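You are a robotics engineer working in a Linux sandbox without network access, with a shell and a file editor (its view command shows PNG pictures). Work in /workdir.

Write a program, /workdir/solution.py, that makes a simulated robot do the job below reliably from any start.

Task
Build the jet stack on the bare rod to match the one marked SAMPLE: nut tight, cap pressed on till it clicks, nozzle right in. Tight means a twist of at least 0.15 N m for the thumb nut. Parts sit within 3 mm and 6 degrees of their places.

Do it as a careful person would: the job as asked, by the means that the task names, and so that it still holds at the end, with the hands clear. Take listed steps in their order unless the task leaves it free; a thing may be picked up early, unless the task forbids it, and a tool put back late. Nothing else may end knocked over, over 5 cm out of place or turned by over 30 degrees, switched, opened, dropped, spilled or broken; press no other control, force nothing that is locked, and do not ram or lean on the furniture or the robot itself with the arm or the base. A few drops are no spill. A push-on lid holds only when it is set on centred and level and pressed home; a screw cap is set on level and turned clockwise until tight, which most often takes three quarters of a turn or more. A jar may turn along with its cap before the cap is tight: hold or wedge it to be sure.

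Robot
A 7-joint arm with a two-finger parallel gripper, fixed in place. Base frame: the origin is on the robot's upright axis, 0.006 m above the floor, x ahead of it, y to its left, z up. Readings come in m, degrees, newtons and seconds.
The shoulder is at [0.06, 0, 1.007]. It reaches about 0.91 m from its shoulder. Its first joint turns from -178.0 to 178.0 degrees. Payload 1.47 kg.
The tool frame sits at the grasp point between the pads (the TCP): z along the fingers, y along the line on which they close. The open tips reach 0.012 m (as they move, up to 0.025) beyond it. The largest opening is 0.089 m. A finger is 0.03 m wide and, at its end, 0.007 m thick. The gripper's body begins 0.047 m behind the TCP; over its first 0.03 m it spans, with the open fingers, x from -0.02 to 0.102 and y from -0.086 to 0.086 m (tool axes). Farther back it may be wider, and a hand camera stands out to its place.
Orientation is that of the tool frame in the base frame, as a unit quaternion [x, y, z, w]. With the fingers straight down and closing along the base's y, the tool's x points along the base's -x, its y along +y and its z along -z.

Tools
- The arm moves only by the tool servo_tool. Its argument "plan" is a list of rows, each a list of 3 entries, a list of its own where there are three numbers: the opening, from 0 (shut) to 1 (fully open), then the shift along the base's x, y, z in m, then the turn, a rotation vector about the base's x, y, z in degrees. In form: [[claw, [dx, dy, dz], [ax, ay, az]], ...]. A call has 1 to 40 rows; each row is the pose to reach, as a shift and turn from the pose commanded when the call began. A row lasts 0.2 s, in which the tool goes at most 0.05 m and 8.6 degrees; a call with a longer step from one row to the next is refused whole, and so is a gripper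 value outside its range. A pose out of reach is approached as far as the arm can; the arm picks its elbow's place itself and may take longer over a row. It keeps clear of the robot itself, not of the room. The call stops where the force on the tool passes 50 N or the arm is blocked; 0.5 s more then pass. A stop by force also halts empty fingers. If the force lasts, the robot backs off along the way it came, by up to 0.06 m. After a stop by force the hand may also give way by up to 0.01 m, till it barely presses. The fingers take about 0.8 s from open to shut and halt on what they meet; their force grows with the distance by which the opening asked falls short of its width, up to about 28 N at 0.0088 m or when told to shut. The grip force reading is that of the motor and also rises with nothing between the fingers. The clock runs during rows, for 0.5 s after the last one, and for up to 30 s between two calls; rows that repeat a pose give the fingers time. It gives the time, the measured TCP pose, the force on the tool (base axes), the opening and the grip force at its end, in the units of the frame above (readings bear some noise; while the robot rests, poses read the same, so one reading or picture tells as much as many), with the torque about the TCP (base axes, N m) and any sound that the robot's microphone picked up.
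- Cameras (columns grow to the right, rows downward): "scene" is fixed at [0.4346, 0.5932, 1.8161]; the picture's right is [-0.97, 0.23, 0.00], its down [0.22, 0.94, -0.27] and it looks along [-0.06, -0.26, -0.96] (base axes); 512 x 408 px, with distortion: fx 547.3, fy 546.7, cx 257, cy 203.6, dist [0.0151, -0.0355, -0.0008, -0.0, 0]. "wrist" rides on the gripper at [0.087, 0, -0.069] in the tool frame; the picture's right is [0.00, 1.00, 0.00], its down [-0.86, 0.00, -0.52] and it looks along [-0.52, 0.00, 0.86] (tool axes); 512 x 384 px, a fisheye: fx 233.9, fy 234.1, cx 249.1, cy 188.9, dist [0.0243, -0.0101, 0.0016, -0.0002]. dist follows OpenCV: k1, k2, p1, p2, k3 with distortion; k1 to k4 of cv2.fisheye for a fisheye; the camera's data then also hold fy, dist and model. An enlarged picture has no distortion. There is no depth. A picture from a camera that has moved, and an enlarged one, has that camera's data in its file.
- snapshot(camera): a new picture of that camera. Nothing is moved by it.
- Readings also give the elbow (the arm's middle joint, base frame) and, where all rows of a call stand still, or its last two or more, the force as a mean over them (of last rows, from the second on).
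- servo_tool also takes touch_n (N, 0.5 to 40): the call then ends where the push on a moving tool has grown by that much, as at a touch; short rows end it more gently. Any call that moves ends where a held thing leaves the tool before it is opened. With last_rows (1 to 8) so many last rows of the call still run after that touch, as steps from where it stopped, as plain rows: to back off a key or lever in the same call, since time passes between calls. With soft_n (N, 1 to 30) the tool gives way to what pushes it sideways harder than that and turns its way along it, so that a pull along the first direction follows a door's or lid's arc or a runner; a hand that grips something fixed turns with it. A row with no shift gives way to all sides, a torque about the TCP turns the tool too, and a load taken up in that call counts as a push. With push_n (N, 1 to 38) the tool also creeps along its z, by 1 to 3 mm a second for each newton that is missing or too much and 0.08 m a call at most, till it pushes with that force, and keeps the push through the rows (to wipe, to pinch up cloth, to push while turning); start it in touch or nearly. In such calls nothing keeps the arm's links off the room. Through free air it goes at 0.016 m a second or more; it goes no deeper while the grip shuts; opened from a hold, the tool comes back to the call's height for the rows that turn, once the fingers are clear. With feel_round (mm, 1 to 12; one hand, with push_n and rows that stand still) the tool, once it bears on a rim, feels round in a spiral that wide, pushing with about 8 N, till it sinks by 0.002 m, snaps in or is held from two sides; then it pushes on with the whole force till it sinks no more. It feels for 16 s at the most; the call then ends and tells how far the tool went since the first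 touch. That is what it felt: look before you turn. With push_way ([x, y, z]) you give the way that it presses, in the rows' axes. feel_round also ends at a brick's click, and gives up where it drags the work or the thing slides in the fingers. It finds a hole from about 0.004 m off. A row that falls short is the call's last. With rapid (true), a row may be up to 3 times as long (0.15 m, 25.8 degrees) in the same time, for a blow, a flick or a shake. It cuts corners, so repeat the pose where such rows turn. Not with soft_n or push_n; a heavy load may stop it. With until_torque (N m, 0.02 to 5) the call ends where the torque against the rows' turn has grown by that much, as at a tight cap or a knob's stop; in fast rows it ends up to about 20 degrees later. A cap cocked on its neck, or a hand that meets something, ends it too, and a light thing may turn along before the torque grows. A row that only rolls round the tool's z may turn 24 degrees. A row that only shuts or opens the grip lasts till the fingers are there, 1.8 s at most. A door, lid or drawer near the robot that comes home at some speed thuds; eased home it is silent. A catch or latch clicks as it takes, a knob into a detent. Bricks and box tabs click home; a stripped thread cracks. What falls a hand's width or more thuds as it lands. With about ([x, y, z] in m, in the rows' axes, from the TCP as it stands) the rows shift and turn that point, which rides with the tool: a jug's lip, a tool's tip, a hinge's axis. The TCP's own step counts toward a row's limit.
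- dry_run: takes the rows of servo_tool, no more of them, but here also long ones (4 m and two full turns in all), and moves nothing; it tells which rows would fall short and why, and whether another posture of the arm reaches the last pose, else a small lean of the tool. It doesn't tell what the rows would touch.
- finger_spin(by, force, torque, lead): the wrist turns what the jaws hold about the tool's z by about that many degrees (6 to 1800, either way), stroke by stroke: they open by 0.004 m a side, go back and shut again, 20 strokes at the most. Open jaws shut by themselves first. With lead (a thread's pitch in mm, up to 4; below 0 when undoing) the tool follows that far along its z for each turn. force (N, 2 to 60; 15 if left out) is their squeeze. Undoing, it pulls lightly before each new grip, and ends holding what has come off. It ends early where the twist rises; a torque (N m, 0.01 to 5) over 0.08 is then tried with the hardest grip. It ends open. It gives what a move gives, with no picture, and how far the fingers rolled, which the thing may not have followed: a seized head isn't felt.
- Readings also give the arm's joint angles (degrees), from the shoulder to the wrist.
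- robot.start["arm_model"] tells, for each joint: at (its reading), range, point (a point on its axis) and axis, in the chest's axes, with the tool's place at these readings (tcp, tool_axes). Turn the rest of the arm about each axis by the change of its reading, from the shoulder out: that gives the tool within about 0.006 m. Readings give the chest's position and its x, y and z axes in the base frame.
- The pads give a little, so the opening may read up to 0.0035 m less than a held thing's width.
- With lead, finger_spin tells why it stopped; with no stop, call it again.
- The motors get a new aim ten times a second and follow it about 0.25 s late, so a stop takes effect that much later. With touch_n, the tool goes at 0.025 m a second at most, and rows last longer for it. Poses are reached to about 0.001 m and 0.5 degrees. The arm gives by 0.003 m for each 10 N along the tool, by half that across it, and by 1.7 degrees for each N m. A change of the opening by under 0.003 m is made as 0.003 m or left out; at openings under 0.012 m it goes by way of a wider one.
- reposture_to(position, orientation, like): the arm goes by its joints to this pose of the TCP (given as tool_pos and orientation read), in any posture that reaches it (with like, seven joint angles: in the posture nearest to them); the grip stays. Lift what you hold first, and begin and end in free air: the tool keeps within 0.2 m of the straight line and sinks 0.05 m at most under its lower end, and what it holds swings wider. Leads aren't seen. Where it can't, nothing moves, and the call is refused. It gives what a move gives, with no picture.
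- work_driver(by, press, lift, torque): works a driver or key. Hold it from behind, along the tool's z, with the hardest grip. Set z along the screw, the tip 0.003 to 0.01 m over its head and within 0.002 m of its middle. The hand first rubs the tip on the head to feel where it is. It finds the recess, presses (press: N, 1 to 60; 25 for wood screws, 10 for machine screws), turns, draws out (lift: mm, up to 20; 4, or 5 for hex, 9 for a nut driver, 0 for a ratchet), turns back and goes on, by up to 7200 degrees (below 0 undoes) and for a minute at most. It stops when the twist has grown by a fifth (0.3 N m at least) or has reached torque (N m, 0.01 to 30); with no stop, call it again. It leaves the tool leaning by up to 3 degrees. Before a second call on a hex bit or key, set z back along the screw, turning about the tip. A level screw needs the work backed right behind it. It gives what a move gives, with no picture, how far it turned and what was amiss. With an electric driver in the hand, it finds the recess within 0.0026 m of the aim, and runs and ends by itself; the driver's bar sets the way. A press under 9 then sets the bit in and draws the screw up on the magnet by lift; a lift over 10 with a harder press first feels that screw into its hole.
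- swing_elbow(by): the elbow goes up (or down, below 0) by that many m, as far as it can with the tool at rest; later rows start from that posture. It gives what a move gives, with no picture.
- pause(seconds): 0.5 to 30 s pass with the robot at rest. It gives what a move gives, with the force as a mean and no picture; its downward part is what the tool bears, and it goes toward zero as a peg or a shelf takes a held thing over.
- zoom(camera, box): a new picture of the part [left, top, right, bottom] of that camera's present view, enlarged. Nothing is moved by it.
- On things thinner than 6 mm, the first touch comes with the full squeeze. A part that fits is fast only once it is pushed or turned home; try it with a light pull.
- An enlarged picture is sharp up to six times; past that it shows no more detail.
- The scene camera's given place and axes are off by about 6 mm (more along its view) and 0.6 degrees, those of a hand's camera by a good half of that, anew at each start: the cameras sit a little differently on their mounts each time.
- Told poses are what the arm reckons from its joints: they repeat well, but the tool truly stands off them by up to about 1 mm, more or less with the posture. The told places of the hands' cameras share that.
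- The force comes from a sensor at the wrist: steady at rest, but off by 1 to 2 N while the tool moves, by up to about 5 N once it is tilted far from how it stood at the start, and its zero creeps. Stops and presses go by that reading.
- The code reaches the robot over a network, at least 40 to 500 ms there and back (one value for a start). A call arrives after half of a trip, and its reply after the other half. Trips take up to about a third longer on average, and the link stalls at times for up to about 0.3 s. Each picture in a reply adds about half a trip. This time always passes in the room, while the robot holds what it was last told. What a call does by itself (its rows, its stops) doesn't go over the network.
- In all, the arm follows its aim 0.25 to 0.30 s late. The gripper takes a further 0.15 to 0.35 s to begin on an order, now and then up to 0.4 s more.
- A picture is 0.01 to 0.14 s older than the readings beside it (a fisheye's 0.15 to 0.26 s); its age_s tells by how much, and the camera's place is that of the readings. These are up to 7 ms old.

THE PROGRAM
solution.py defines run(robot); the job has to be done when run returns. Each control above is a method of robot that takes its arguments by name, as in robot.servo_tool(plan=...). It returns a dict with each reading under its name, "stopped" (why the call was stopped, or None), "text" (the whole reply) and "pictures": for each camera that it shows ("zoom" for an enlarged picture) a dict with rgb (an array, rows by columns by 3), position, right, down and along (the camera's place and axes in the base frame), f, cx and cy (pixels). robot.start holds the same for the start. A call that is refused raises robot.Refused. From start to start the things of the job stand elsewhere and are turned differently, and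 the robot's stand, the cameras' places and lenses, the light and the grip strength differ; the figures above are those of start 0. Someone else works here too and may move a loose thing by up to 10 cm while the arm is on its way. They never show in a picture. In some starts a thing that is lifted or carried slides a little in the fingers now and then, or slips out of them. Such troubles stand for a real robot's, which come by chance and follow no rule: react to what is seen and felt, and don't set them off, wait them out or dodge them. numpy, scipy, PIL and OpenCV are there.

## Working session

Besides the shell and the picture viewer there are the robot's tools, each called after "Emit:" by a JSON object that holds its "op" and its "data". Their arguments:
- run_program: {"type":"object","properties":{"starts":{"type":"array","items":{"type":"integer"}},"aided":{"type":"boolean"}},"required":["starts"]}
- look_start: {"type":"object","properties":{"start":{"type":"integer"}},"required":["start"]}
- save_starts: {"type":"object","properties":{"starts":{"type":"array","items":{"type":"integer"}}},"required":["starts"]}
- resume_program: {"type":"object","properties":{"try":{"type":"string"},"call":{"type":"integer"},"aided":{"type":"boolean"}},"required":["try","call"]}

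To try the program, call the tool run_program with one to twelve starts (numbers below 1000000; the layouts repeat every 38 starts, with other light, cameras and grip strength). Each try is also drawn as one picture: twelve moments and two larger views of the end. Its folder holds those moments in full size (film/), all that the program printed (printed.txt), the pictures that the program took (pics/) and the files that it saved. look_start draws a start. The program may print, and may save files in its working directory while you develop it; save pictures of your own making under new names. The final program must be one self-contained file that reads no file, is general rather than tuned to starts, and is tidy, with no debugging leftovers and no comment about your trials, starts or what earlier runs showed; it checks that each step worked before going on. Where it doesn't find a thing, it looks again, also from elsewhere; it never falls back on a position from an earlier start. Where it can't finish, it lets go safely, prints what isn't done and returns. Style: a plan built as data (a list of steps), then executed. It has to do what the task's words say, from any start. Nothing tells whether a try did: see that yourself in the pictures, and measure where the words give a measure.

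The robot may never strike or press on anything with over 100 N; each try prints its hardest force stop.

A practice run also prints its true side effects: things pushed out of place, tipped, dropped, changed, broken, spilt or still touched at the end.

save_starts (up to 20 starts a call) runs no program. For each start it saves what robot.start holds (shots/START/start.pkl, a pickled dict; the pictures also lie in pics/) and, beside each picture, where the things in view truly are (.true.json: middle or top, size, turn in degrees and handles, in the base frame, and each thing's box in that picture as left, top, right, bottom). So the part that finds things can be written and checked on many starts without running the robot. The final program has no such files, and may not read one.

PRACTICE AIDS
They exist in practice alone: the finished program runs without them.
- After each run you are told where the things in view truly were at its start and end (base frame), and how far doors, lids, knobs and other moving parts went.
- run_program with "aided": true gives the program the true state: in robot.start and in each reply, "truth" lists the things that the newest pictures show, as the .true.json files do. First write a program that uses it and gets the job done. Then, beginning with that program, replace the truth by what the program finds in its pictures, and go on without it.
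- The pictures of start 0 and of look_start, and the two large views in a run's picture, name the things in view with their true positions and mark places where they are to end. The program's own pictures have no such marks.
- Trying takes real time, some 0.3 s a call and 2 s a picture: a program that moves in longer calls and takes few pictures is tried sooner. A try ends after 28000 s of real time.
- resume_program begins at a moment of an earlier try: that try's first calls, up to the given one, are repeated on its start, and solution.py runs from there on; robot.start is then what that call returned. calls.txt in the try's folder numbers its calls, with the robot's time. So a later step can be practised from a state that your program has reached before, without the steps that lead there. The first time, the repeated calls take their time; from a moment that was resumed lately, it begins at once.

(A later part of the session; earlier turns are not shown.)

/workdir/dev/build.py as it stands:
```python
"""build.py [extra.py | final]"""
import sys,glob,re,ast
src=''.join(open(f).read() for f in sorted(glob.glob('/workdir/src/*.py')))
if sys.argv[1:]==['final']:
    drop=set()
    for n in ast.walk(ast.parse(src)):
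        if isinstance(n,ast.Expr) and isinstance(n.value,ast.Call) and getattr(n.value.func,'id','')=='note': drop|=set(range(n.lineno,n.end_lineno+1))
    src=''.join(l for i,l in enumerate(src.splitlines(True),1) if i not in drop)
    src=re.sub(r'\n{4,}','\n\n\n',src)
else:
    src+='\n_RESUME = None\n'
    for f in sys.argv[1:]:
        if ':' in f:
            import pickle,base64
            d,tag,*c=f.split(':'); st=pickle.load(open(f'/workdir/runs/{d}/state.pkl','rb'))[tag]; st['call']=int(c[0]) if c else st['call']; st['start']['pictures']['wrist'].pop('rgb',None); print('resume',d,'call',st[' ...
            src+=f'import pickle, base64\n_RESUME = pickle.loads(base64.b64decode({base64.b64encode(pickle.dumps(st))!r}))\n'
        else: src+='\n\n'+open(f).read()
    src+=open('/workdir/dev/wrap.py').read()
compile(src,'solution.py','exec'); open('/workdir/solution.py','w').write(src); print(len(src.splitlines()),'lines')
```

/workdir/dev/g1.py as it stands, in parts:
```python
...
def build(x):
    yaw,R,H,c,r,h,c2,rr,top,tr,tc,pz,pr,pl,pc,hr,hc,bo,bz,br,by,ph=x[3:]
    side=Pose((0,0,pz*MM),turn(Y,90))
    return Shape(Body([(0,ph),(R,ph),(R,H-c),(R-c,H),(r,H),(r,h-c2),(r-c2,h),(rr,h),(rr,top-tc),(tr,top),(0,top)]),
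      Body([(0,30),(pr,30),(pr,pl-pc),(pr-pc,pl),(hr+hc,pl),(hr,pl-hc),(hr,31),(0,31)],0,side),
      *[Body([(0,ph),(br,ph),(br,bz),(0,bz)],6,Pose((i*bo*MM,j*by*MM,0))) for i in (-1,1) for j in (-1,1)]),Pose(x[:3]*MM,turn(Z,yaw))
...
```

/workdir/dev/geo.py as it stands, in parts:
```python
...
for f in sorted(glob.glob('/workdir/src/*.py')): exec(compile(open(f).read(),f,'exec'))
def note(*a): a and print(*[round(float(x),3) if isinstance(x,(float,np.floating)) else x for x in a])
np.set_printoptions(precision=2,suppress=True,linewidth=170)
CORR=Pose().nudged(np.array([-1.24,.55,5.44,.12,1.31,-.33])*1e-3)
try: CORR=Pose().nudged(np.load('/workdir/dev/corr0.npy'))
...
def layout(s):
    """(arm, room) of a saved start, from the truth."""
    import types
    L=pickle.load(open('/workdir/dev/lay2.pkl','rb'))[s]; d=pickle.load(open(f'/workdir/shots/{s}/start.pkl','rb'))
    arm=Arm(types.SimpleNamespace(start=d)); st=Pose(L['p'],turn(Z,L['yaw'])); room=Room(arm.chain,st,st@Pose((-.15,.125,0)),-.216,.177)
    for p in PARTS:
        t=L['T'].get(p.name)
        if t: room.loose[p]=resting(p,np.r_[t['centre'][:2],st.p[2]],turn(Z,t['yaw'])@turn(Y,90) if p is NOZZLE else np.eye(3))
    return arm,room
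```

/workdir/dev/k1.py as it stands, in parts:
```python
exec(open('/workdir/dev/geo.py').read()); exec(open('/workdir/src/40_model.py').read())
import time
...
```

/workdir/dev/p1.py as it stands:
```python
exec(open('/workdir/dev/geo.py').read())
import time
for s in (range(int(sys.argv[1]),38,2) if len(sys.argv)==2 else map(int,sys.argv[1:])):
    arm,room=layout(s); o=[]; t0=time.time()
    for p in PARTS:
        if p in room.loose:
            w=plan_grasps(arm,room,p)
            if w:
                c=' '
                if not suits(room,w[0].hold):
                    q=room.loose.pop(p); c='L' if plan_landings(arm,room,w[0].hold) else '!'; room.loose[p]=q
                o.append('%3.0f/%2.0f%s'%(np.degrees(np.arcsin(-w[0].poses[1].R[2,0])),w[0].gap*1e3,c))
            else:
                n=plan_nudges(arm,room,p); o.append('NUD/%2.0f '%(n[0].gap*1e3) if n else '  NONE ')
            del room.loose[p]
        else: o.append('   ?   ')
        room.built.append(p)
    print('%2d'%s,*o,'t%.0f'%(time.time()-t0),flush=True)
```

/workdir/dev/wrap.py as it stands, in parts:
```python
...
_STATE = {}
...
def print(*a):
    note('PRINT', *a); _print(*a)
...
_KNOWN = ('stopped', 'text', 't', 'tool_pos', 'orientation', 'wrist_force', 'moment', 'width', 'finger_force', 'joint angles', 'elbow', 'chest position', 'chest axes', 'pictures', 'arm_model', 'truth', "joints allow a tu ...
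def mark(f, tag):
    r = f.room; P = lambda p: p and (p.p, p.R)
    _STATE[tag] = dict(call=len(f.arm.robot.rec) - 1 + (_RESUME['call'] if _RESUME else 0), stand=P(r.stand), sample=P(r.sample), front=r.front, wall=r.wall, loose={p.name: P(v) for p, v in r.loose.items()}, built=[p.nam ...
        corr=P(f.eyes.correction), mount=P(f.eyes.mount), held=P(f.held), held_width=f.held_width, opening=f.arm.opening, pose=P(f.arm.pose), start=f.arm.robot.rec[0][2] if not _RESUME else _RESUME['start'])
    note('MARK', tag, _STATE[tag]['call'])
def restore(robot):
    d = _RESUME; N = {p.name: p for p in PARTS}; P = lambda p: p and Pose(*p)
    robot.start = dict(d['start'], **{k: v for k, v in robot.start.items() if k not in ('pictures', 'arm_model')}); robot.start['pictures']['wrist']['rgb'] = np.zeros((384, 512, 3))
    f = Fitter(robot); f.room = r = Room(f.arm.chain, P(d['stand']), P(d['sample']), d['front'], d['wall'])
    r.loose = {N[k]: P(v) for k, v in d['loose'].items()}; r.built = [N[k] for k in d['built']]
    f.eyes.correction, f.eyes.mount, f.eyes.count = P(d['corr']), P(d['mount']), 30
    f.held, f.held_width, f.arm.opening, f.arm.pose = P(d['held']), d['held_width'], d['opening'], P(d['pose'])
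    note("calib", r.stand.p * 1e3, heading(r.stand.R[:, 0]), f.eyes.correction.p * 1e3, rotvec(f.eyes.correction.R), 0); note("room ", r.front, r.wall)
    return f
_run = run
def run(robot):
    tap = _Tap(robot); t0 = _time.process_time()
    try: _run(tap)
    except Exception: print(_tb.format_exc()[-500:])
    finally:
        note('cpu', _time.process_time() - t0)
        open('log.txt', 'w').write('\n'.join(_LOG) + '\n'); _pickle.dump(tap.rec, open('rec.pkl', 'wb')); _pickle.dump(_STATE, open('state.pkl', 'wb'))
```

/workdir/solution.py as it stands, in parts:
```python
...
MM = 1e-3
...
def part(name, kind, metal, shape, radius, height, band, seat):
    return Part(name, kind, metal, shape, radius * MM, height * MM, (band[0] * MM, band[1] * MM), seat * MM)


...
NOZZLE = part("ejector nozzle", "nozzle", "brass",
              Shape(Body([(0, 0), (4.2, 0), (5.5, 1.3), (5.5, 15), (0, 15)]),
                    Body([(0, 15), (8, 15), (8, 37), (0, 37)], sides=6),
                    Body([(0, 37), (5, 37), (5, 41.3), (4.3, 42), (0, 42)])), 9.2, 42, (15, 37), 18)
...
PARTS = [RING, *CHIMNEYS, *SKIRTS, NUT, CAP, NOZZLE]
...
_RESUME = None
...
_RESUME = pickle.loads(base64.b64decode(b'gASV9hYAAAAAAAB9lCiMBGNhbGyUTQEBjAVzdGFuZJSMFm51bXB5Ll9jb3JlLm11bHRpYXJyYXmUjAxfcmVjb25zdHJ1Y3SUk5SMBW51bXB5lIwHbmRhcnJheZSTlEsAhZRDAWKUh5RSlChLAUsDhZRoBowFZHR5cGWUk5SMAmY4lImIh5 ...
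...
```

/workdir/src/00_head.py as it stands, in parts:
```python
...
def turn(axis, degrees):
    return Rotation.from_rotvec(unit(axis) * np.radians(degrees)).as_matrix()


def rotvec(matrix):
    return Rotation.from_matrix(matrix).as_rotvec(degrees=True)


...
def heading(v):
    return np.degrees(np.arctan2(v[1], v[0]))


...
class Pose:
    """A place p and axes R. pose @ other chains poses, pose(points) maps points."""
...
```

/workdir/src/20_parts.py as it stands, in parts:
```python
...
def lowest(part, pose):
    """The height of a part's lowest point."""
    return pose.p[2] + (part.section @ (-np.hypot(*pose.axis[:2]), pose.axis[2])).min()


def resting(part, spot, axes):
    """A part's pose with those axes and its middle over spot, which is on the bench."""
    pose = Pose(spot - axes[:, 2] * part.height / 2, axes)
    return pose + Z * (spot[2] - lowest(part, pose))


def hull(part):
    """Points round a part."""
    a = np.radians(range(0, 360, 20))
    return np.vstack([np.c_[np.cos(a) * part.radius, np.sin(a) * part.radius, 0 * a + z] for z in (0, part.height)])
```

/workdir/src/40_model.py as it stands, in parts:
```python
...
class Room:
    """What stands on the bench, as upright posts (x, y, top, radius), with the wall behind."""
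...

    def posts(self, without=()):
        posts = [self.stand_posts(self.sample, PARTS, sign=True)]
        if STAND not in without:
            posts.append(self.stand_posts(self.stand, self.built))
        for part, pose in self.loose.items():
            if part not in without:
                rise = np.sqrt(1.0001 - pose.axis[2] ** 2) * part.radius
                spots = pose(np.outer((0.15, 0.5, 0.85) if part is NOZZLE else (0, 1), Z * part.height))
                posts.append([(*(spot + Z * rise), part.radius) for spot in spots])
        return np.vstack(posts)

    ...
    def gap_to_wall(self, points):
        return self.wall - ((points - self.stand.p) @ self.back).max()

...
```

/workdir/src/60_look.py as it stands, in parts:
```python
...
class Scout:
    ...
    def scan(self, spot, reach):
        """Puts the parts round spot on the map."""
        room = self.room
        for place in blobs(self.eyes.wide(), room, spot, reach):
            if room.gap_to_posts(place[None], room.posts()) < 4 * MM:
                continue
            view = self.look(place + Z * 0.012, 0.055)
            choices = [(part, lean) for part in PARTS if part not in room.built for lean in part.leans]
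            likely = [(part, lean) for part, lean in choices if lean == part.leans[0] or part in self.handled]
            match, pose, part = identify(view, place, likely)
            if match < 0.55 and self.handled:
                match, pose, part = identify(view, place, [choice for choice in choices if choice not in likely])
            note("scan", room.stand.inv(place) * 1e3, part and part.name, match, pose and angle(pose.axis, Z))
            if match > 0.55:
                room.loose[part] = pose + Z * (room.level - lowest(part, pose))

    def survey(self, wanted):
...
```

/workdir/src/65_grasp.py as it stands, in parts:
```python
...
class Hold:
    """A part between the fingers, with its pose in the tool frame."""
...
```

```bash
cd /workdir && cat > dev/ed.py <<'E'
def sub(f,a,b,n=1):
    f='/workdir/'+f; s=open(f).read(); assert s.count(a)>=1,(f,a); open(f,'w').write(s.replace(a,b) if n==0 else s.replace(a,b,n))
E
python - <<'E'
exec(open('/workdir/dev/ed.py').read())
sub('src/60_look.py','''                room.loose[part] = pose + Z * (room.level - lowest(part, pose))
''','''                room.add(part, pose + Z * (room.level - lowest(part, pose)))
''')
sub('src/40_model.py','''    def posts(self, without=()):''','''    def add(self, part, pose):
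        """Puts a loose part on the map. The wall, which is reckoned on the near side, must lie behind it."""
        self.loose[part] = pose
        self.wall += np.clip(0.5 * MM - self.gap_to_wall(pose(hull(part))), 0, 6 * MM)

    def posts(self, without=()):''')
sub('dev/geo.py',"room.loose[p]=resting(p,np.r_[t['centre'][:2],st.p[2]],turn(Z,t['yaw'])@turn(Y,90) if p is NOZZLE else np.eye(3))","room.add(p,resting(p,np.r_[t['centre'][:2],st.p[2]],turn(Z,t['yaw'])@turn(Y,90) if p is NOZZLE else np.eye(3)))")
s=open('dev/wrap.py').read()
a=s.index('def mark('); b=s.index('_run = run')
s=s[:a]+'''def mark(f, tag):
    r = f.room; P = lambda p: p and (p.p, p.R)
    if not r: return ''
    call = len(f.arm.robot.rec) - 1 + (_RESUME['call'] if _RESUME else 0); step = None
    if not isinstance(tag, str): step = PLAN.index(tag) + _OFFSET[0]; note('STEP', tag.aim); tag = str(call)
    _STATE[tag] = dict(call=call, step=step, stand=P(r.stand), sample=P(r.sample), front=r.front, wall=r.wall, loose={p.name: P(v) for p, v in r.loose.items()}, built=[p.name for p in r.built],
        corr=P(f.eyes.correction), mount=P(f.eyes.mount), held=f.held and (f.held.part.name, P(f.held.pose), f.held.width), opening=f.arm.opening, pose=P(f.arm.pose), start=f.arm.robot.rec[0][2] if not _RESUME else _RESUME['start'],
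        mapped=f.mapped, handled=[p.name for p in f.handled], hint=f.hint, heard=list(f.arm.heard))
    note('MARK', tag, call); return ''
_OFFSET = [0]
def restore(robot):
    d = _RESUME; N = {p.name: p for p in PARTS}; P = lambda p: p and Pose(*p)
    robot.start = dict(d['start'], **{k: v for k, v in robot.start.items() if k not in ('pictures', 'arm_model')}); robot.start['pictures']['wrist']['rgb'] = np.zeros((384, 512, 3))
    f = _Fitter(robot); del robot.start['pictures']['wrist']['rgb']; f.room = r = Room(f.arm.chain, P(d['stand']), P(d['sample']), d['front'], d['wall'])
    f.arm.call('pause', seconds=0.5)
    r.loose = {N[k]: P(v) for k, v in d['loose'].items()}; r.built = [N[k] for k in d['built']]
    f.eyes.correction, f.eyes.mount, f.eyes.count = P(d['corr']), P(d['mount']), 30
    f.held, f.arm.opening, f.arm.pose = d['held'] and Hold(N[d['held'][0]], P(d['held'][1]), d['held'][2]), d['opening'], P(d['pose'])
    f.mapped, f.handled, f.hint, f.arm.heard = d.get('mapped', True), {N[k] for k in d.get('handled', ())}, d.get('hint'), d.get('heard', [])
    note("calib", r.stand.p * 1e3, heading(r.stand.R[:, 0]), f.eyes.correction.p * 1e3, rotvec(f.eyes.correction.R), 0); note("room ", r.front, r.wall)
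    return f
_Fitter = Fitter
if _RESUME and _RESUME.get('step') is not None:
    Fitter = restore; _OFFSET[0] = _RESUME['step']; del PLAN[:_RESUME['step']]
'''+s[b:]
s=s.replace("def note(*a):\n","def note(*a):\n    if not a or (len(a) == 1 and isinstance(a[0], str) and not a[0]): return\n")
open('dev/wrap.py','w').write(s)
sub('dev/build.py',"st['call']=int(c[0]) if c else st['call'];","st.update(step=int(c[0])) if c else 0;")
E
cat > dev/lg <<'E'
#!/bin/bash
# lg RUN [from-regex] : short log
cat /workdir/runs/$1/log.txt | sed -n "/${2:-.}/,\$p" | grep -v -e track -e ' pause ' -e ' zoom ' -e ' snapshot ' | sed -e "s/servo_tool//" -e "s/'//g" -e 's/ J \[[^]]*\]//' -e 's/ M \[[^]]*\]//' -e 's/  */ /g' | cut -c1-${W:-220}
E
chmod +x dev/lg; export OMP_NUM_THREADS=1; python dev/p1.py 12 13; python dev/build.py 020_start0:cap_on:14
```

```text
12  33/32   39/13   39/13   39/18   33/26   29/28    0/38   23/36    NONE    0/40    0/40    8/12  t10
13  36/28   39/13   16/ 4L  23/40   33/26   29/32    0/40    0/40   23/21    0/40    0/40   36/ 6L t10
resume 020_start0 call 277
1793 lines
```

Emit:
{"op": "resume_program", "data": {"try": "020_start0", "call": 277, "aided": true}}

```text
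start 0: the program ran to its end; ended at 969 s after 145 calls; force stops 0; side effects: none; picture: runs/021_start0/film.png
truly, at the start (base frame, m): splash ring middle [0.337, 0.352, 0.739], turned 84.0 degrees; widest chimney middle [0.157, 0.491, 0.75], turned -150.0 degrees; widest skirt middle [0.447, 0.535, 0.744], turned -155.0 degrees; wide chimney middle [0.303, 0.589, 0.748], turned -175.0 degrees; wide skirt middle [0.066, 0.42, 0.744], turned -11.0 degrees; narrow chimney middle [0.139, 0.35, 0.747], turned -159.0 degrees; narrow skirt middle [0.618, 0.366, 0.744], turned -126.0 degrees; narrowest chimney middle [0.192, 0.41, 0.746], turned 67.0 degrees; narrowest skirt middle [0.067, 0.345, 0.741], turned 87.0 degrees; ejector nozzle middle [0.533, 0.467, 0.742], turned 0.0 degrees; thumb nut middle [0.47, 0.384, 0.741], turned 54.0 degrees; cold cap middle [0.724, 0.417, 0.741], turned -17.0 degrees
truly, at the end (base frame, m): splash ring middle [0.337, 0.464, 0.769], turned 75.0 degrees; widest chimney middle [0.338, 0.464, 0.78], turned -170.0 degrees; widest skirt middle [0.338, 0.464, 0.797], turned -135.0 degrees; wide chimney middle [0.338, 0.464, 0.815], turned -175.0 degrees; wide skirt middle [0.338, 0.464, 0.83], turned -81.0 degrees; narrow chimney middle [0.338, 0.464, 0.847], turned 151.0 degrees; narrow skirt middle [0.337, 0.464, 0.861], turned -81.0 degrees; narrowest chimney middle [0.337, 0.464, 0.877], turned 57.0 degrees; narrowest skirt middle [0.337, 0.464, 0.887], turned 7.0 degrees; ejector nozzle middle [0.394, 0.46, 0.751], turned -176.0 degrees; cold cap middle [0.337, 0.464, 0.917], turned 31.0 degrees
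Could not press the cold cap on till it clicks: the arm fell short
Could not push the ejector nozzle right in: the arm fell short
Could not push the ejector nozzle right in: the arm fell short
Could not push the ejector nozzle right in: the arm fell short
Not done: push the ejector nozzle right in; take the hand clear
```

```bash
cd /workdir && dev/lg 021_start0
```

```text
calib [337.38 463.65 733.3 ] -3.5998 [-1.32 -0.06 5.88] [-0.06 0.1 0.07] 0
room -0.216 0.176
STEP press the cold cap on till it clicks
MARK 278 278
 #2 {rows: 8, d: [-5.6, 31.6, -11.0]} t 679.1 p [337. 463.7 987.5] F [ 0.2 0.2 -0.5] w 0.0 22.9 
begin get over the cold cap 0.0545 0.04 0.0
stand 0.572 [ 0.14 -0.16 -0.14]
 #5 {rows: 1, d: [0.1, 0.1, 0.0]} t 683.2 p [337. 463.6 987.4] F [ 0.1 0. -0.1] w 0.0 22.3 
 #6 {touch_n: 3.0, rows: 20, d: [0.0, 0.0, -43.9]} t 687.5 p [337.2 463.5 949.5] F [0.1 0. 0.5] w 0.0 21.9 STOP stopped in row 17: TOUCH
 #7 {push_n: 14, push_way: [-0.0, -0.0, -1.0], rows: 6, d: [0.0, 0.0, 0.0]} t 689.6 p [337.3 463.8 949.2] F [-3.3 -6.2 13.9] w 0.0 21.9 
press 14 [-0.22 0.31 1.54]
 #8 {push_n: 24, push_way: [-0.0, -0.0, -1.0], rows: 6, d: [0.0, 0.0, 0.0]} t 691.8 p [337.3 463.1 948.1] F [ -6.5 -11.6 23.2] w 0.0 21.9 {heard: snap} 
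press 24 [-0.22 -0.39 0.44]
 #9 {rows: 4, d: [0.0, 0.0, 30.0]} t 693.5 p [337.5 463.8 962.8] F [ 0.3 0.3 -0.1] w 0.0 21.7 
 #11 {rows: 4, d: [-0.1, -0.4, 24.8]} t 696.5 p [337.2 463.3 987.7] F [ 0.3 0.1 -0.5] w 0.0 22.0 
PRINT Could not press the cold cap on till it clicks: the arm fell short
STEP press the cold cap on till it clicks
MARK 289 289
 #13 {rows: 3, d: [-0.1, 0.3, 0.2]} t 699.5 p [337.1 463.1 987.3] F [ 0.2 0.1 -0.3] w 0.0 22.0 
begin get over the cold cap 0.0169 0.04 0.0
stand 0.5705 [-0.03 -0.11 -0.07]
 #16 {rows: 1, d: [0.2, 0.6, 0.0]} t 703.5 p [337.3 464.2 987.6] F [ 0.1 0.2 -0.2] w 0.0 21.7 
 #17 {touch_n: 3.0, rows: 20, d: [0.0, 0.0, -43.9]} t 708.4 p [337.2 463.6 948.2] F [ 0.2 -0.2 0.4] w 0.0 22.4 STOP stopped in row 20: TOUCH
 #18 {rows: 4, d: [0.0, 0.0, 30.0]} t 710.1 p [337.3 464.2 978.4] F [ 0.4 -0.1 -0.3] w 0.0 21.9 
seated cold cap 0.8303 [-0.16 0. -0.06] 0.0166
STEP put the ejector nozzle in its place
MARK 297 297
 #21 {rows: 8, d: [-3.2, -54.5, 56.3]} t 714.7 p [ 333.9 409.3 1034.2] F [ 0.1 0. -0.7] w 0.0 21.9 
scan [ -3.79 152.58 0. ] None 0.0 None
 ? ejector nozzle 90 0.8323
scan [193.76 10.65 0. ] ejector nozzle 0.8323 90.0
 #26 {rows: 9, d: [264.2, -96.0, -31.5]} t 721.7 p [ 597.9 313.4 1003.2] F [ 0. 0.1 -0.5] w 0.0 21.4 
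 #29 {rows: 18, d: [-538.8, 123.7, 31.4]} t 728.5 p [ 59.3 437.2 1034.6] F [ 0.4 0.1 -0.4] w 0.0 21.6 
 #32 {rows: 8, d: [201.7, 109.0, 0.3]} t 733.3 p [ 261.7 546.1 1033.8] F [ 0.2 -0.1 -0.5] w 0.0 22.1 
scan [76.24 -1.06 0. ] cold cap 0.3143 0.0
 #36 {rows: 7, d: [166.3, -95.7, -31.7]} t 739.0 p [ 427.5 450.9 1002.9] F [ 0.1 0.2 -0.4] w 0.0 21.7 
 #39 {rows: 10, d: [-327.4, 108.5, 31.6]} t 744.3 p [ 99.7 559.1 1034.2] F [ 0.3 0.1 -0.3] w 0.0 21.6 
 #42 {rows: 17, d: [502.3, -190.5, -84.6]} t 751.1 p [602.1 368.2 949.7] F [-0.1 0.3 -0.5] w 0.0 22.6 
 #45 {rows: 21, d: [-146.3, 43.6, 44.3]} t 758.6 p [456.3 412.1 993.7] F [-0.1 0.3 -0.6] w 0.0 22.3 
 #46 {rows: 24, d: [-248.9, 94.7, 38.0]} t 764.4 p [ 206.9 507.6 1031.9] F [ 0.2 0.1 -0.6] w 0.0 21.9 
 #47 {rows: 10, d: [-312.3, 61.6, 2.6]} t 767.4 p [-105.8 568.1 1035. ] F [ 0.1 0.2 -0.4] w 0.0 21.8 
 #50 reposture_to {} t 772.0 p [ 334.1 403.3 1023.1] F [ 0.1 0.1 -0.3] w 0.0 22.2 
 #51 {rows: 22, d: [179.0, 34.2, -18.0]} t 777.3 p [ 512.6 437.8 1006.1] F [-0.4 0.2 -0.4] w 0.0 22.5 
 #52 {rows: 22, d: [176.4, -49.1, -55.7]} t 782.6 p [688.7 389.1 949.7] F [-0.3 0.2 -0.7] w 0.0 21.8 
scan [658.25 15.51 0. ] None 0.0 None
scan [656.37 -25.93 0. ] None 0.0 None
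scan [705.34 113.44 0. ] None 0.0 None
 #58 reposture_to {} t 790.9 p [ 245.6 305.8 1034.6] F [ 0.1 0.6 -0.4] w 0.0 21.8 
 #59 {rows: 2, d: [0.7, 0.6, -0.0]} t 792.4 p [ 247.3 306.8 1034.8] F [ 0.2 0.2 -0.2] w 0.0 22.3 
scan [-140.44 38.96 -0. ] None 0.0 None
 #63 {rows: 6, d: [169.9, -12.4, 0.0]} t 797.6 p [ 417.2 294.6 1034.7] F [ 0. 0.4 -0.6] w 0.0 21.8 
 #66 {rows: 11, d: [-332.2, 25.5, 0.1]} t 803.0 p [ 84.6 320.3 1034.2] F [ 0.1 0.4 -0.2] w 0.0 22.4 
 #69 {rows: 17, d: [503.0, -35.4, 0.2]} t 809.6 p [ 587.8 284.4 1034.9] F [-0.1 0.5 -0.6] w 0.0 22.3 
 #72 {rows: 21, d: [-306.4, 176.5, 20.3]} t 817.0 p [ 281.2 461.2 1054.7] F [-0.2 0.1 -0.8] w 0.0 21.9 
 #73 {rows: 21, d: [-305.4, -56.9, -7.3]} t 822.1 p [ -24.1 404.2 1047.9] F [ 0.2 0.3 -0.7] w 0.0 21.7 
 #74 {rows: 10, d: [-87.9, -76.4, -13.2]} t 825.0 p [-111.7 327.7 1034.9] F [-0.1 0.2 -0.5] w 0.0 21.9 
 #77 {rows: 21, d: [281.0, 138.2, -0.7]} t 832.6 p [ 169.5 465.8 1033.7] F [-0.1 0.2 -0.6] w 0.0 22.0 
 #78 {rows: 21, d: [367.6, -130.2, -45.7]} t 837.7 p [536.7 336.4 988. ] F [-0.3 0.7 -0.5] w 0.0 21.5 
 #79 {rows: 12, d: [137.4, -187.0, -39.0]} t 841.1 p [674.5 148.3 949.7] F [-0.2 0.2 -0.3] w 0.0 22.4 
scan [656.42 -32.43 0. ] None 0.0 None
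scan [ 679.02 -162.37 0. ] None 0.0 None
scan [680.9 -79.51 0. ] None 0.0 None
scan [658.3 9.01 0. ] None 0.0 None
 #86 {rows: 19, d: [-127.4, 317.2, -139.0]} t 852.7 p [546.5 466. 810.6] F [-0.1 0.3 -0.3] w 26.0 0.1 
begin get at the ejector nozzle 1.4845 0.04 8.0
pick ejector nozzle 0.7129 [0.42 0.35 0.17] lean 90.0
 #89 {rows: 1, d: [0.8, 1.1, 0.0]} t 855.8 p [547.2 467.1 809.7] F [ 0.1 0.2 -0.4] w 26.0 0.1 
 #90 {touch_n: 3.0, rows: 13, d: [0.0, 0.0, -48.0]} t 859.4 p [547.3 466.7 762.2] F [-0.1 0.1 -0.3] w 26.0 0.1 
 #91 {rows: 1, d: [0.0, 0.0, 0.0]} t 861.1 p [547.3 466.8 762.4] F [-0.1 0.1 -0.2] w 18.4 20.9 
 #92 {rows: 4, d: [0.0, 0.0, 48.0]} t 862.8 p [547.7 466.2 809.9] F [-0.1 0.4 -1.2] w 18.4 20.4 
held ejector nozzle 0.6327 shift [ 0.25 -0.13 -0.45] turn [ 0.03 -0.06 0.12] w 18.4
 #95 {rows: 7, d: [-114.3, -9.1, 2.1]} t 867.2 p [432.9 458. 812.5] F [ 0. 0.1 -1. ] w 18.4 20.8 
begin get to the stand 0.049 0.04 7.9426
 #96 {touch_n: 3, rows: 9, d: [0.0, 0.0, -40.0]} t 869.9 p [432.9 458.2 772.7] F [-0.1 0.1 -0.9] w 18.4 20.2 
stand 0.7141 [-0.02 0.27 -0.12]
held ejector nozzle 0.571 shift [ 0.1 -0.01 -0.1 ] turn [ 0.06 -0.03 -0. ] w 18.4
 #100 {rows: 1, d: [-0.0, -0.5, -0.8]} t 874.7 p [432.9 457.2 771.5] F [-0.1 0.3 -0.9] w 18.4 21.0 
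 #101 {touch_n: 7, rows: 19, d: [-28.9, 1.8, 0.0]} t 879.4 p [407.1 459.1 772.3] F [ 4.9 1.3 -2.1] w 18.4 20.2 
offer ejector nozzle [0. 0. 0.] [-0.24 -0.12 0.9 ]
 #102 {rows: 1, d: [0.0, 0.0, 0.0]} t 881.3 p [407.1 459.2 772.3] F [ 0. 0.3 -0.2] w 26.4 0.1 
 #103 {rows: 5, d: [8.2, -0.7, 59.4]} t 883.2 p [412.2 458.2 831.5] F [-0.3 0.3 -0.5] w 26.4 0.1 
seated ejector nozzle 0.556 [-0.4 -0.01 1.51] 2.6572
STEP push the ejector nozzle right in
MARK 382 382
 #106 {rows: 3, d: [36.7, -1.5, -23.9]} t 886.8 p [449.3 457. 807.6] F [-0.2 -0.1 -0.4] w 0.0 21.1 
begin get behind the ejector nozzle 0.0113 0.04 0.0
 #107 {touch_n: 3, rows: 9, d: [0.0, 0.0, -40.0]} t 889.6 p [449.4 457.2 766.8] F [ 0. 0.2 -0.3] w 0.0 20.6 
 #108 {rows: 1, d: [0.0, 0.0, 0.0]} t 890.7 p [449.4 457.3 767.3] F [ 0.1 0.3 -0.3] w 0.0 20.4 
 #109 {touch_n: 3.0, rows: 16, d: [-24.0, 1.5, 0.0]} t 894.8 p [429.1 458.4 768.2] F [ 1.4 0.3 -0.1] w 0.0 22.0 STOP stopped in row 16: TOUCH
 #110 {push_n: 14, push_way: [-0.9980269693275665, 0.06278669042745923, 1.6722237019787975e-13], rows: 6, d: [0.0, 0.0, 0.0]} t 896.9 p [428.6 457.6 769.7] F [14.2 3.4 -2.4] w 0.0 21.5 
press 14 [-0.6 -0.28 2.9 ]
 #111 {push_n: 24, push_way: [-0.9980269693275665, 0.06278669042745923, 1.6722237019787975e-13], rows: 6, d: [0.0, 0.0, 0.0]} t 899.1 p [428.4 456.7 770.1] F [24.3 4.6 -4.9] w 0.0 21.5 
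press 24 [-0.8 -1.18 3.3 ]
 #112 {push_n: 32, push_way: [-0.9980269693275665, 0.06278669042745923, 1.6722237019787975e-13], rows: 6, d: [0.0, 0.0, 0.0]} t 901.2 p [428.2 456.2 770.6] F [33.3 5.6 -7.9] w 0.0 22.0 
press 32 [-1. -1.68 3.8 ]
 #113 {push_n: 38, push_way: [-0.9980269693275665, 0.06278669042745923, 1.6722237019787975e-13], rows: 6, d: [0.0, 0.0, 0.0]} t 903.3 p [428.2 455.8 771. ] F [38.5 7.5 -9.2] w 0.0 22.3 
press 38 [-1. -2.08 4.2 ]
 #114 {push_n: 38, push_way: [-0.9980269693275665, 0.06278669042745923, 1.6722237019787975e-13], rows: 6, d: [0.0, 0.0, 0.0]} t 905.4 p [428.2 455.8 771. ] F [38.7 7.6 -9.2] w 0.0 21.9 
press 38 [-1. -2.08 4.2 ]
 #115 {rows: 4, d: [29.9, -1.9, -0.0]} t 907.9 p [431.2 458. 767.6] F [-0.3 0.2 -0.3] w 0.0 20.2 
 #117 {rows: 6, d: [18.0, -1.4, 39.2]} t 912.2 p [448.3 457.3 806.6] F [ 0.1 0.4 -0.5] w 0.0 20.7 
PRINT Could not push the ejector nozzle right in: the arm fell short
STEP push the ejector nozzle right in
MARK 395 395
 #119 {rows: 2, d: [0.0, 0.0, 0.0]} t 914.9 p [448.4 457. 806.4] F [ 0.1 0.4 -0.5] w 0.0 21.1 
begin get behind the ejector nozzle 0.0036 0.04 0.0
 #120 {touch_n: 3, rows: 9, d: [0.0, 0.0, -40.0]} t 917.6 p [448.6 456.9 766.3] F [-0.1 0.3 -0.4] w 0.0 21.3 
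 #121 {rows: 1, d: [0.0, 0.0, 0.0]} t 918.7 p [448.5 456.8 766.2] F [-0.3 0.2 -0.4] w 0.0 20.5 
 #122 {touch_n: 3.0, rows: 16, d: [-24.0, 1.5, 0.0]} t 922.8 p [428.9 458. 767. ] F [1.2 0.6 0. ] w 0.0 22.0 STOP stopped in row 16: TOUCH
 #123 {push_n: 14, push_way: [-0.9980269693275665, 0.06278669042745923, 1.6722237019787975e-13], rows: 6, d: [0.0, 0.0, 0.0]} t 924.9 p [428.5 457.3 768.4] F [14.1 3.2 -2. ] w 0.0 22.5 
press 14 [-0.7 -0.58 1.6 ]
 #124 {push_n: 24, push_way: [-0.9980269693275665, 0.06278669042745923, 1.6722237019787975e-13], rows: 6, d: [0.0, 0.0, 0.0]} t 927.1 p [428.3 456.6 768.9] F [24.5 4.3 -4.1] w 0.0 22.1 
press 24 [-0.9 -1.28 2.1 ]
 #125 {push_n: 32, push_way: [-0.9980269693275665, 0.06278669042745923, 1.6722237019787975e-13], rows: 6, d: [0.0, 0.0, 0.0]} t 929.2 p [428.1 456.1 769.4] F [32.6 5.3 -6.8] w 0.0 22.5 
press 32 [-1.1 -1.78 2.6 ]
 #126 {push_n: 38, push_way: [-0.9980269693275665, 0.06278669042745923, 1.6722237019787975e-13], rows: 6, d: [0.0, 0.0, 0.0]} t 931.3 p [428.2 455.3 770.3] F [38.7 7.4 -9. ] w 0.0 21.9 
press 38 [-1. -2.58 3.5 ]
 #127 {push_n: 38, push_way: [-0.9980269693275665, 0.06278669042745923, 1.6722237019787975e-13], rows: 6, d: [0.0, 0.0, 0.0]} t 933.4 p [428.3 455.4 770.3] F [38.2 6.2 -8.6] w 0.0 21.6 
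press 38 [-0.9 -2.48 3.5 ]
 #128 {rows: 4, d: [29.9, -1.9, -0.0]} t 935.1 p [429.5 457.8 766.1] F [ 0.5 0.2 -0.4] w 0.0 21.9 
 #130 {rows: 6, d: [19.7, -1.2, 40.7]} t 938.6 p [449.5 456.6 806.6] F [-0.1 0.2 -0.7] w 0.0 20.5 
PRINT Could not push the ejector nozzle right in: the arm fell short
STEP push the ejector nozzle right in
MARK 408 408
 #132 {rows: 2, d: [0.0, 0.0, 0.0]} t 941.3 p [449.5 456.8 806.9] F [ 0. 0.3 -0.6] w 0.0 20.4 
begin get behind the ejector nozzle 0.0037 0.04 0.0
 #133 {touch_n: 3, rows: 9, d: [0.0, 0.0, -40.0]} t 944.0 p [449.8 456.6 766.9] F [-0.1 0.3 -0.5] w 0.0 20.9 
 #134 {rows: 1, d: [0.0, 0.0, 0.0]} t 945.1 p [449.8 456.7 767. ] F [-0.2 0.2 -0.5] w 0.0 20.7 
 #135 {touch_n: 3.0, rows: 16, d: [-24.0, 1.5, 0.0]} t 949.4 p [429. 458.4 767.6] F [ 1.4 0.6 -0.3] w 0.0 22.3 STOP stopped in row 16: TOUCH
 #136 {push_n: 14, push_way: [-0.9980269693275665, 0.06278669042745923, 1.6722237019787975e-13], rows: 6, d: [0.0, 0.0, 0.0]} t 951.5 p [428.4 457.1 769.4] F [15.1 3. -2.2] w 0.0 21.9 
press 14 [-0.8 -0.78 2.6 ]
 #137 {push_n: 24, push_way: [-0.9980269693275665, 0.06278669042745923, 1.6722237019787975e-13], rows: 6, d: [0.0, 0.0, 0.0]} t 953.6 p [428.2 456.6 769.9] F [24.3 4.5 -4.1] w 0.0 21.9 
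press 24 [-1. -1.28 3.1 ]
 #138 {push_n: 32, push_way: [-0.9980269693275665, 0.06278669042745923, 1.6722237019787975e-13], rows: 6, d: [0.0, 0.0, 0.0]} t 955.7 p [428.2 455.6 770.6] F [32. 5.4 -6.8] w 0.0 21.7 
press 32 [-1. -2.28 3.8 ]
 #139 {push_n: 38, push_way: [-0.9980269693275665, 0.06278669042745923, 1.6722237019787975e-13], rows: 6, d: [0.0, 0.0, 0.0]} t 957.8 p [428.2 455.3 770.9] F [39. 8.3 -9.6] w 0.0 22.4 
press 38 [-1. -2.58 4.1 ]
 #140 {push_n: 38, push_way: [-0.9980269693275665, 0.06278669042745923, 1.6722237019787975e-13], rows: 6, d: [0.0, 0.0, 0.0]} t 959.9 p [428.2 455.3 771. ] F [39.2 8.5 -9.9] w 0.0 22.1 
press 38 [-1. -2.58 4.2 ]
 #141 {rows: 4, d: [29.9, -1.9, -0.0]} t 961.6 p [429.4 457.7 766.7] F [ 0.6 0.3 -0.5] w 0.0 21.9 
 #143 {rows: 6, d: [19.8, -1.1, 40.1]} t 965.1 p [450.1 456.8 807.3] F [-0.1 0. -0.5] w 0.0 20.4 
PRINT Could not push the ejector nozzle right in: the arm fell short
PRINT Not done: push the ejector nozzle right in; take the hand clear
 #145 {rows: 8, d: [-24.6, -91.6, 205.0]} t 969.0 p [ 425. 364.7 1012.2] F [-0.5 0.2 -0.3] w 0.0 20.5 
cpu 15.7697
```

```bash
cd /workdir && cat > /tmp/a.py <<'E'
import pickle,glob,cv2,numpy as np
rec=pickle.load(open('/workdir/runs/021_start0/rec.pkl','rb')); last={}
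for i,(n,k,r) in enumerate(rec):
    if isinstance(r,dict):
        for t in r.get('truth') or []:
            if t['name'] in('ejector nozzle','cold cap'):
                v=(t.get('centre'),t.get('yaw'),t.get('size'))
                if last.get(t['name'])!=v: print(i,n,t)
                last[t['name']]=v
fs=sorted(glob.glob('/workdir/runs/021*/pics/*.png'))[-4:]
ims=[cv2.resize(cv2.imread(f)[::-1,::-1],(480,480),interpolation=cv2.INTER_AREA) for f in fs[1:]]
cv2.imwrite('/workdir/view/a.png',np.hstack(ims))
E
python /tmp/a.py
```

```text
0 start {'name': 'ejector nozzle', 'centre': [0.533, 0.467, 0.742], 'size': [0.016, 0.018, 0.042], 'yaw': 0.0, 'tilt': 90, 'foot_top_z': [0.734, 0.75]}
0 start {'name': 'cold cap', 'centre': [0.337, 0.464, 0.918], 'size': [0.028, 0.028, 0.014], 'yaw': 31.0, 'tilt': 0, 'foot_top_z': [0.911, 0.925]}
8 servo_tool {'name': 'cold cap', 'centre': [0.337, 0.464, 0.917], 'size': [0.028, 0.028, 0.014], 'yaw': 31.0, 'tilt': 0, 'foot_top_z': [0.91, 0.924]}
91 servo_tool {'name': 'ejector nozzle', 'centre': [0.533, 0.467, 0.742], 'size': [0.016, 0.018, 0.042], 'yaw': -90.0, 'tilt': 90, 'foot_top_z': [0.734, 0.75]}
92 servo_tool {'name': 'ejector nozzle', 'centre': [0.533, 0.466, 0.79], 'size': [0.016, 0.018, 0.042], 'yaw': -117.0, 'tilt': 90, 'foot_top_z': [0.782, 0.798]}
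93 pause {'name': 'ejector nozzle', 'centre': [0.533, 0.466, 0.79], 'size': [0.016, 0.018, 0.042], 'yaw': -94.0, 'tilt': 90, 'foot_top_z': [0.782, 0.798]}
94 zoom {'name': 'ejector nozzle', 'centre': [0.533, 0.466, 0.79], 'size': [0.016, 0.018, 0.042], 'yaw': -98.0, 'tilt': 90, 'foot_top_z': [0.782, 0.798]}
95 servo_tool {'name': 'ejector nozzle', 'centre': [0.419, 0.459, 0.792], 'size': [0.016, 0.018, 0.042], 'yaw': 102.0, 'tilt': 90, 'foot_top_z': [0.784, 0.8]}
96 servo_tool {'name': 'ejector nozzle', 'centre': [0.419, 0.459, 0.752], 'size': [0.016, 0.018, 0.042], 'yaw': 104.0, 'tilt': 90, 'foot_top_z': [0.744, 0.761]}
97 pause {'name': 'ejector nozzle', 'centre': [0.419, 0.459, 0.752], 'size': [0.016, 0.018, 0.042], 'yaw': 106.0, 'tilt': 90, 'foot_top_z': [0.744, 0.76]}
99 zoom {'name': 'ejector nozzle', 'centre': [0.419, 0.459, 0.752], 'size': [0.016, 0.018, 0.042], 'yaw': 107.0, 'tilt': 90, 'foot_top_z': [0.744, 0.76]}
100 servo_tool {'name': 'ejector nozzle', 'centre': [0.419, 0.458, 0.751], 'size': [0.016, 0.018, 0.042], 'yaw': 108.0, 'tilt': 90, 'foot_top_z': [0.743, 0.759]}
101 servo_tool {'name': 'ejector nozzle', 'centre': [0.393, 0.46, 0.752], 'size': [0.016, 0.018, 0.042], 'yaw': 74.0, 'tilt': 90, 'foot_top_z': [0.744, 0.76]}
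102 servo_tool {'name': 'ejector nozzle', 'centre': [0.394, 0.46, 0.751], 'size': [0.016, 0.018, 0.042], 'yaw': -164.0, 'tilt': 94, 'foot_top_z': [0.742, 0.761]}
109 servo_tool {'name': 'ejector nozzle', 'centre': [0.393, 0.46, 0.751], 'size': [0.016, 0.018, 0.042], 'yaw': -146.0, 'tilt': 92, 'foot_top_z': [0.743, 0.76]}
110 servo_tool {'name': 'ejector nozzle', 'centre': [0.393, 0.46, 0.752], 'size': [0.016, 0.018, 0.042], 'yaw': 3.0, 'tilt': 90, 'foot_top_z': [0.744, 0.76]}
111 servo_tool {'name': 'ejector nozzle', 'centre': [0.393, 0.46, 0.752], 'size': [0.016, 0.018, 0.042], 'yaw': 11.0, 'tilt': 89, 'foot_top_z': [0.744, 0.761]}
112 servo_tool {'name': 'ejector nozzle', 'centre': [0.393, 0.46, 0.752], 'size': [0.016, 0.018, 0.042], 'yaw': 16.0, 'tilt': 88, 'foot_top_z': [0.744, 0.761]}
113 servo_tool {'name': 'ejector nozzle', 'centre': [0.393, 0.46, 0.753], 'size': [0.016, 0.018, 0.042], 'yaw': 22.0, 'tilt': 88, 'foot_top_z': [0.744, 0.761]}
114 servo_tool {'name': 'ejector nozzle', 'centre': [0.393, 0.46, 0.753], 'size': [0.016, 0.018, 0.042], 'yaw': 19.0, 'tilt': 88, 'foot_top_z': [0.744, 0.761]}
115 servo_tool {'name': 'ejector nozzle', 'centre': [0.393, 0.46, 0.751], 'size': [0.016, 0.018, 0.042], 'yaw': -162.0, 'tilt': 94, 'foot_top_z': [0.742, 0.761]}
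122 servo_tool {'name': 'ejector nozzle', 'centre': [0.393, 0.46, 0.752], 'size': [0.016, 0.018, 0.042], 'yaw': -140.0, 'tilt': 91, 'foot_top_z': [0.743, 0.76]}
123 servo_tool {'name': 'ejector nozzle', 'centre': [0.393, 0.46, 0.752], 'size': [0.016, 0.018, 0.042], 'yaw': -64.0, 'tilt': 89, 'foot_top_z': [0.744, 0.76]}
124 servo_tool {'name': 'ejector nozzle', 'centre': [0.393, 0.46, 0.752], 'size': [0.016, 0.018, 0.042], 'yaw': -34.0, 'tilt': 89, 'foot_top_z': [0.744, 0.761]}
125 servo_tool {'name': 'ejector nozzle', 'centre': [0.393, 0.46, 0.752], 'size': [0.016, 0.018, 0.042], 'yaw': -15.0, 'tilt': 88, 'foot_top_z': [0.744, 0.761]}
126 servo_tool {'name': 'ejector nozzle', 'centre': [0.393, 0.46, 0.753], 'size': [0.016, 0.018, 0.042], 'yaw': -2.0, 'tilt': 88, 'foot_top_z': [0.744, 0.761]}
127 servo_tool {'name': 'ejector nozzle', 'centre': [0.393, 0.46, 0.753], 'size': [0.016, 0.018, 0.042], 'yaw': -6.0, 'tilt': 88, 'foot_top_z': [0.744, 0.761]}
128 servo_tool {'name': 'ejector nozzle', 'centre': [0.393, 0.46, 0.751], 'size': [0.016, 0.018, 0.042], 'yaw': -158.0, 'tilt': 93, 'foot_top_z': [0.742, 0.761]}
129 pause {'name': 'ejector nozzle', 'centre': [0.394, 0.46, 0.751], 'size': [0.016, 0.018, 0.042], 'yaw': -157.0, 'tilt': 94, 'foot_top_z': [0.742, 0.761]}
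135 servo_tool {'name': 'ejector nozzle', 'centre': [0.393, 0.46, 0.751], 'size': [0.016, 0.018, 0.042], 'yaw': -153.0, 'tilt': 92, 'foot_top_z': [0.742, 0.76]}
136 servo_tool {'name': 'ejector nozzle', 'centre': [0.393, 0.46, 0.752], 'size': [0.016, 0.018, 0.042], 'yaw': 20.0, 'tilt': 89, 'foot_top_z': [0.744, 0.76]}
137 servo_tool {'name': 'ejector nozzle', 'centre': [0.393, 0.46, 0.752], 'size': [0.016, 0.018, 0.042], 'yaw': 24.0, 'tilt': 89, 'foot_top_z': [0.744, 0.761]}
138 servo_tool {'name': 'ejector nozzle', 'centre': [0.393, 0.46, 0.752], 'size': [0.016, 0.018, 0.042], 'yaw': 30.0, 'tilt': 88, 'foot_top_z': [0.744, 0.761]}
139 servo_tool {'name': 'ejector nozzle', 'centre': [0.393, 0.46, 0.753], 'size': [0.016, 0.018, 0.042], 'yaw': 29.0, 'tilt': 88, 'foot_top_z': [0.744, 0.762]}
140 servo_tool {'name': 'ejector nozzle', 'centre': [0.393, 0.46, 0.753], 'size': [0.016, 0.018, 0.042], 'yaw': 28.0, 'tilt': 88, 'foot_top_z': [0.744, 0.762]}
141 servo_tool {'name': 'ejector nozzle', 'centre': [0.394, 0.46, 0.751], 'size': [0.016, 0.018, 0.042], 'yaw': -177.0, 'tilt': 93, 'foot_top_z': [0.742, 0.761]}
142 pause {'name': 'ejector nozzle', 'centre': [0.394, 0.46, 0.751], 'size': [0.016, 0.018, 0.042], 'yaw': -176.0, 'tilt': 94, 'foot_top_z': [0.742, 0.761]}
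```

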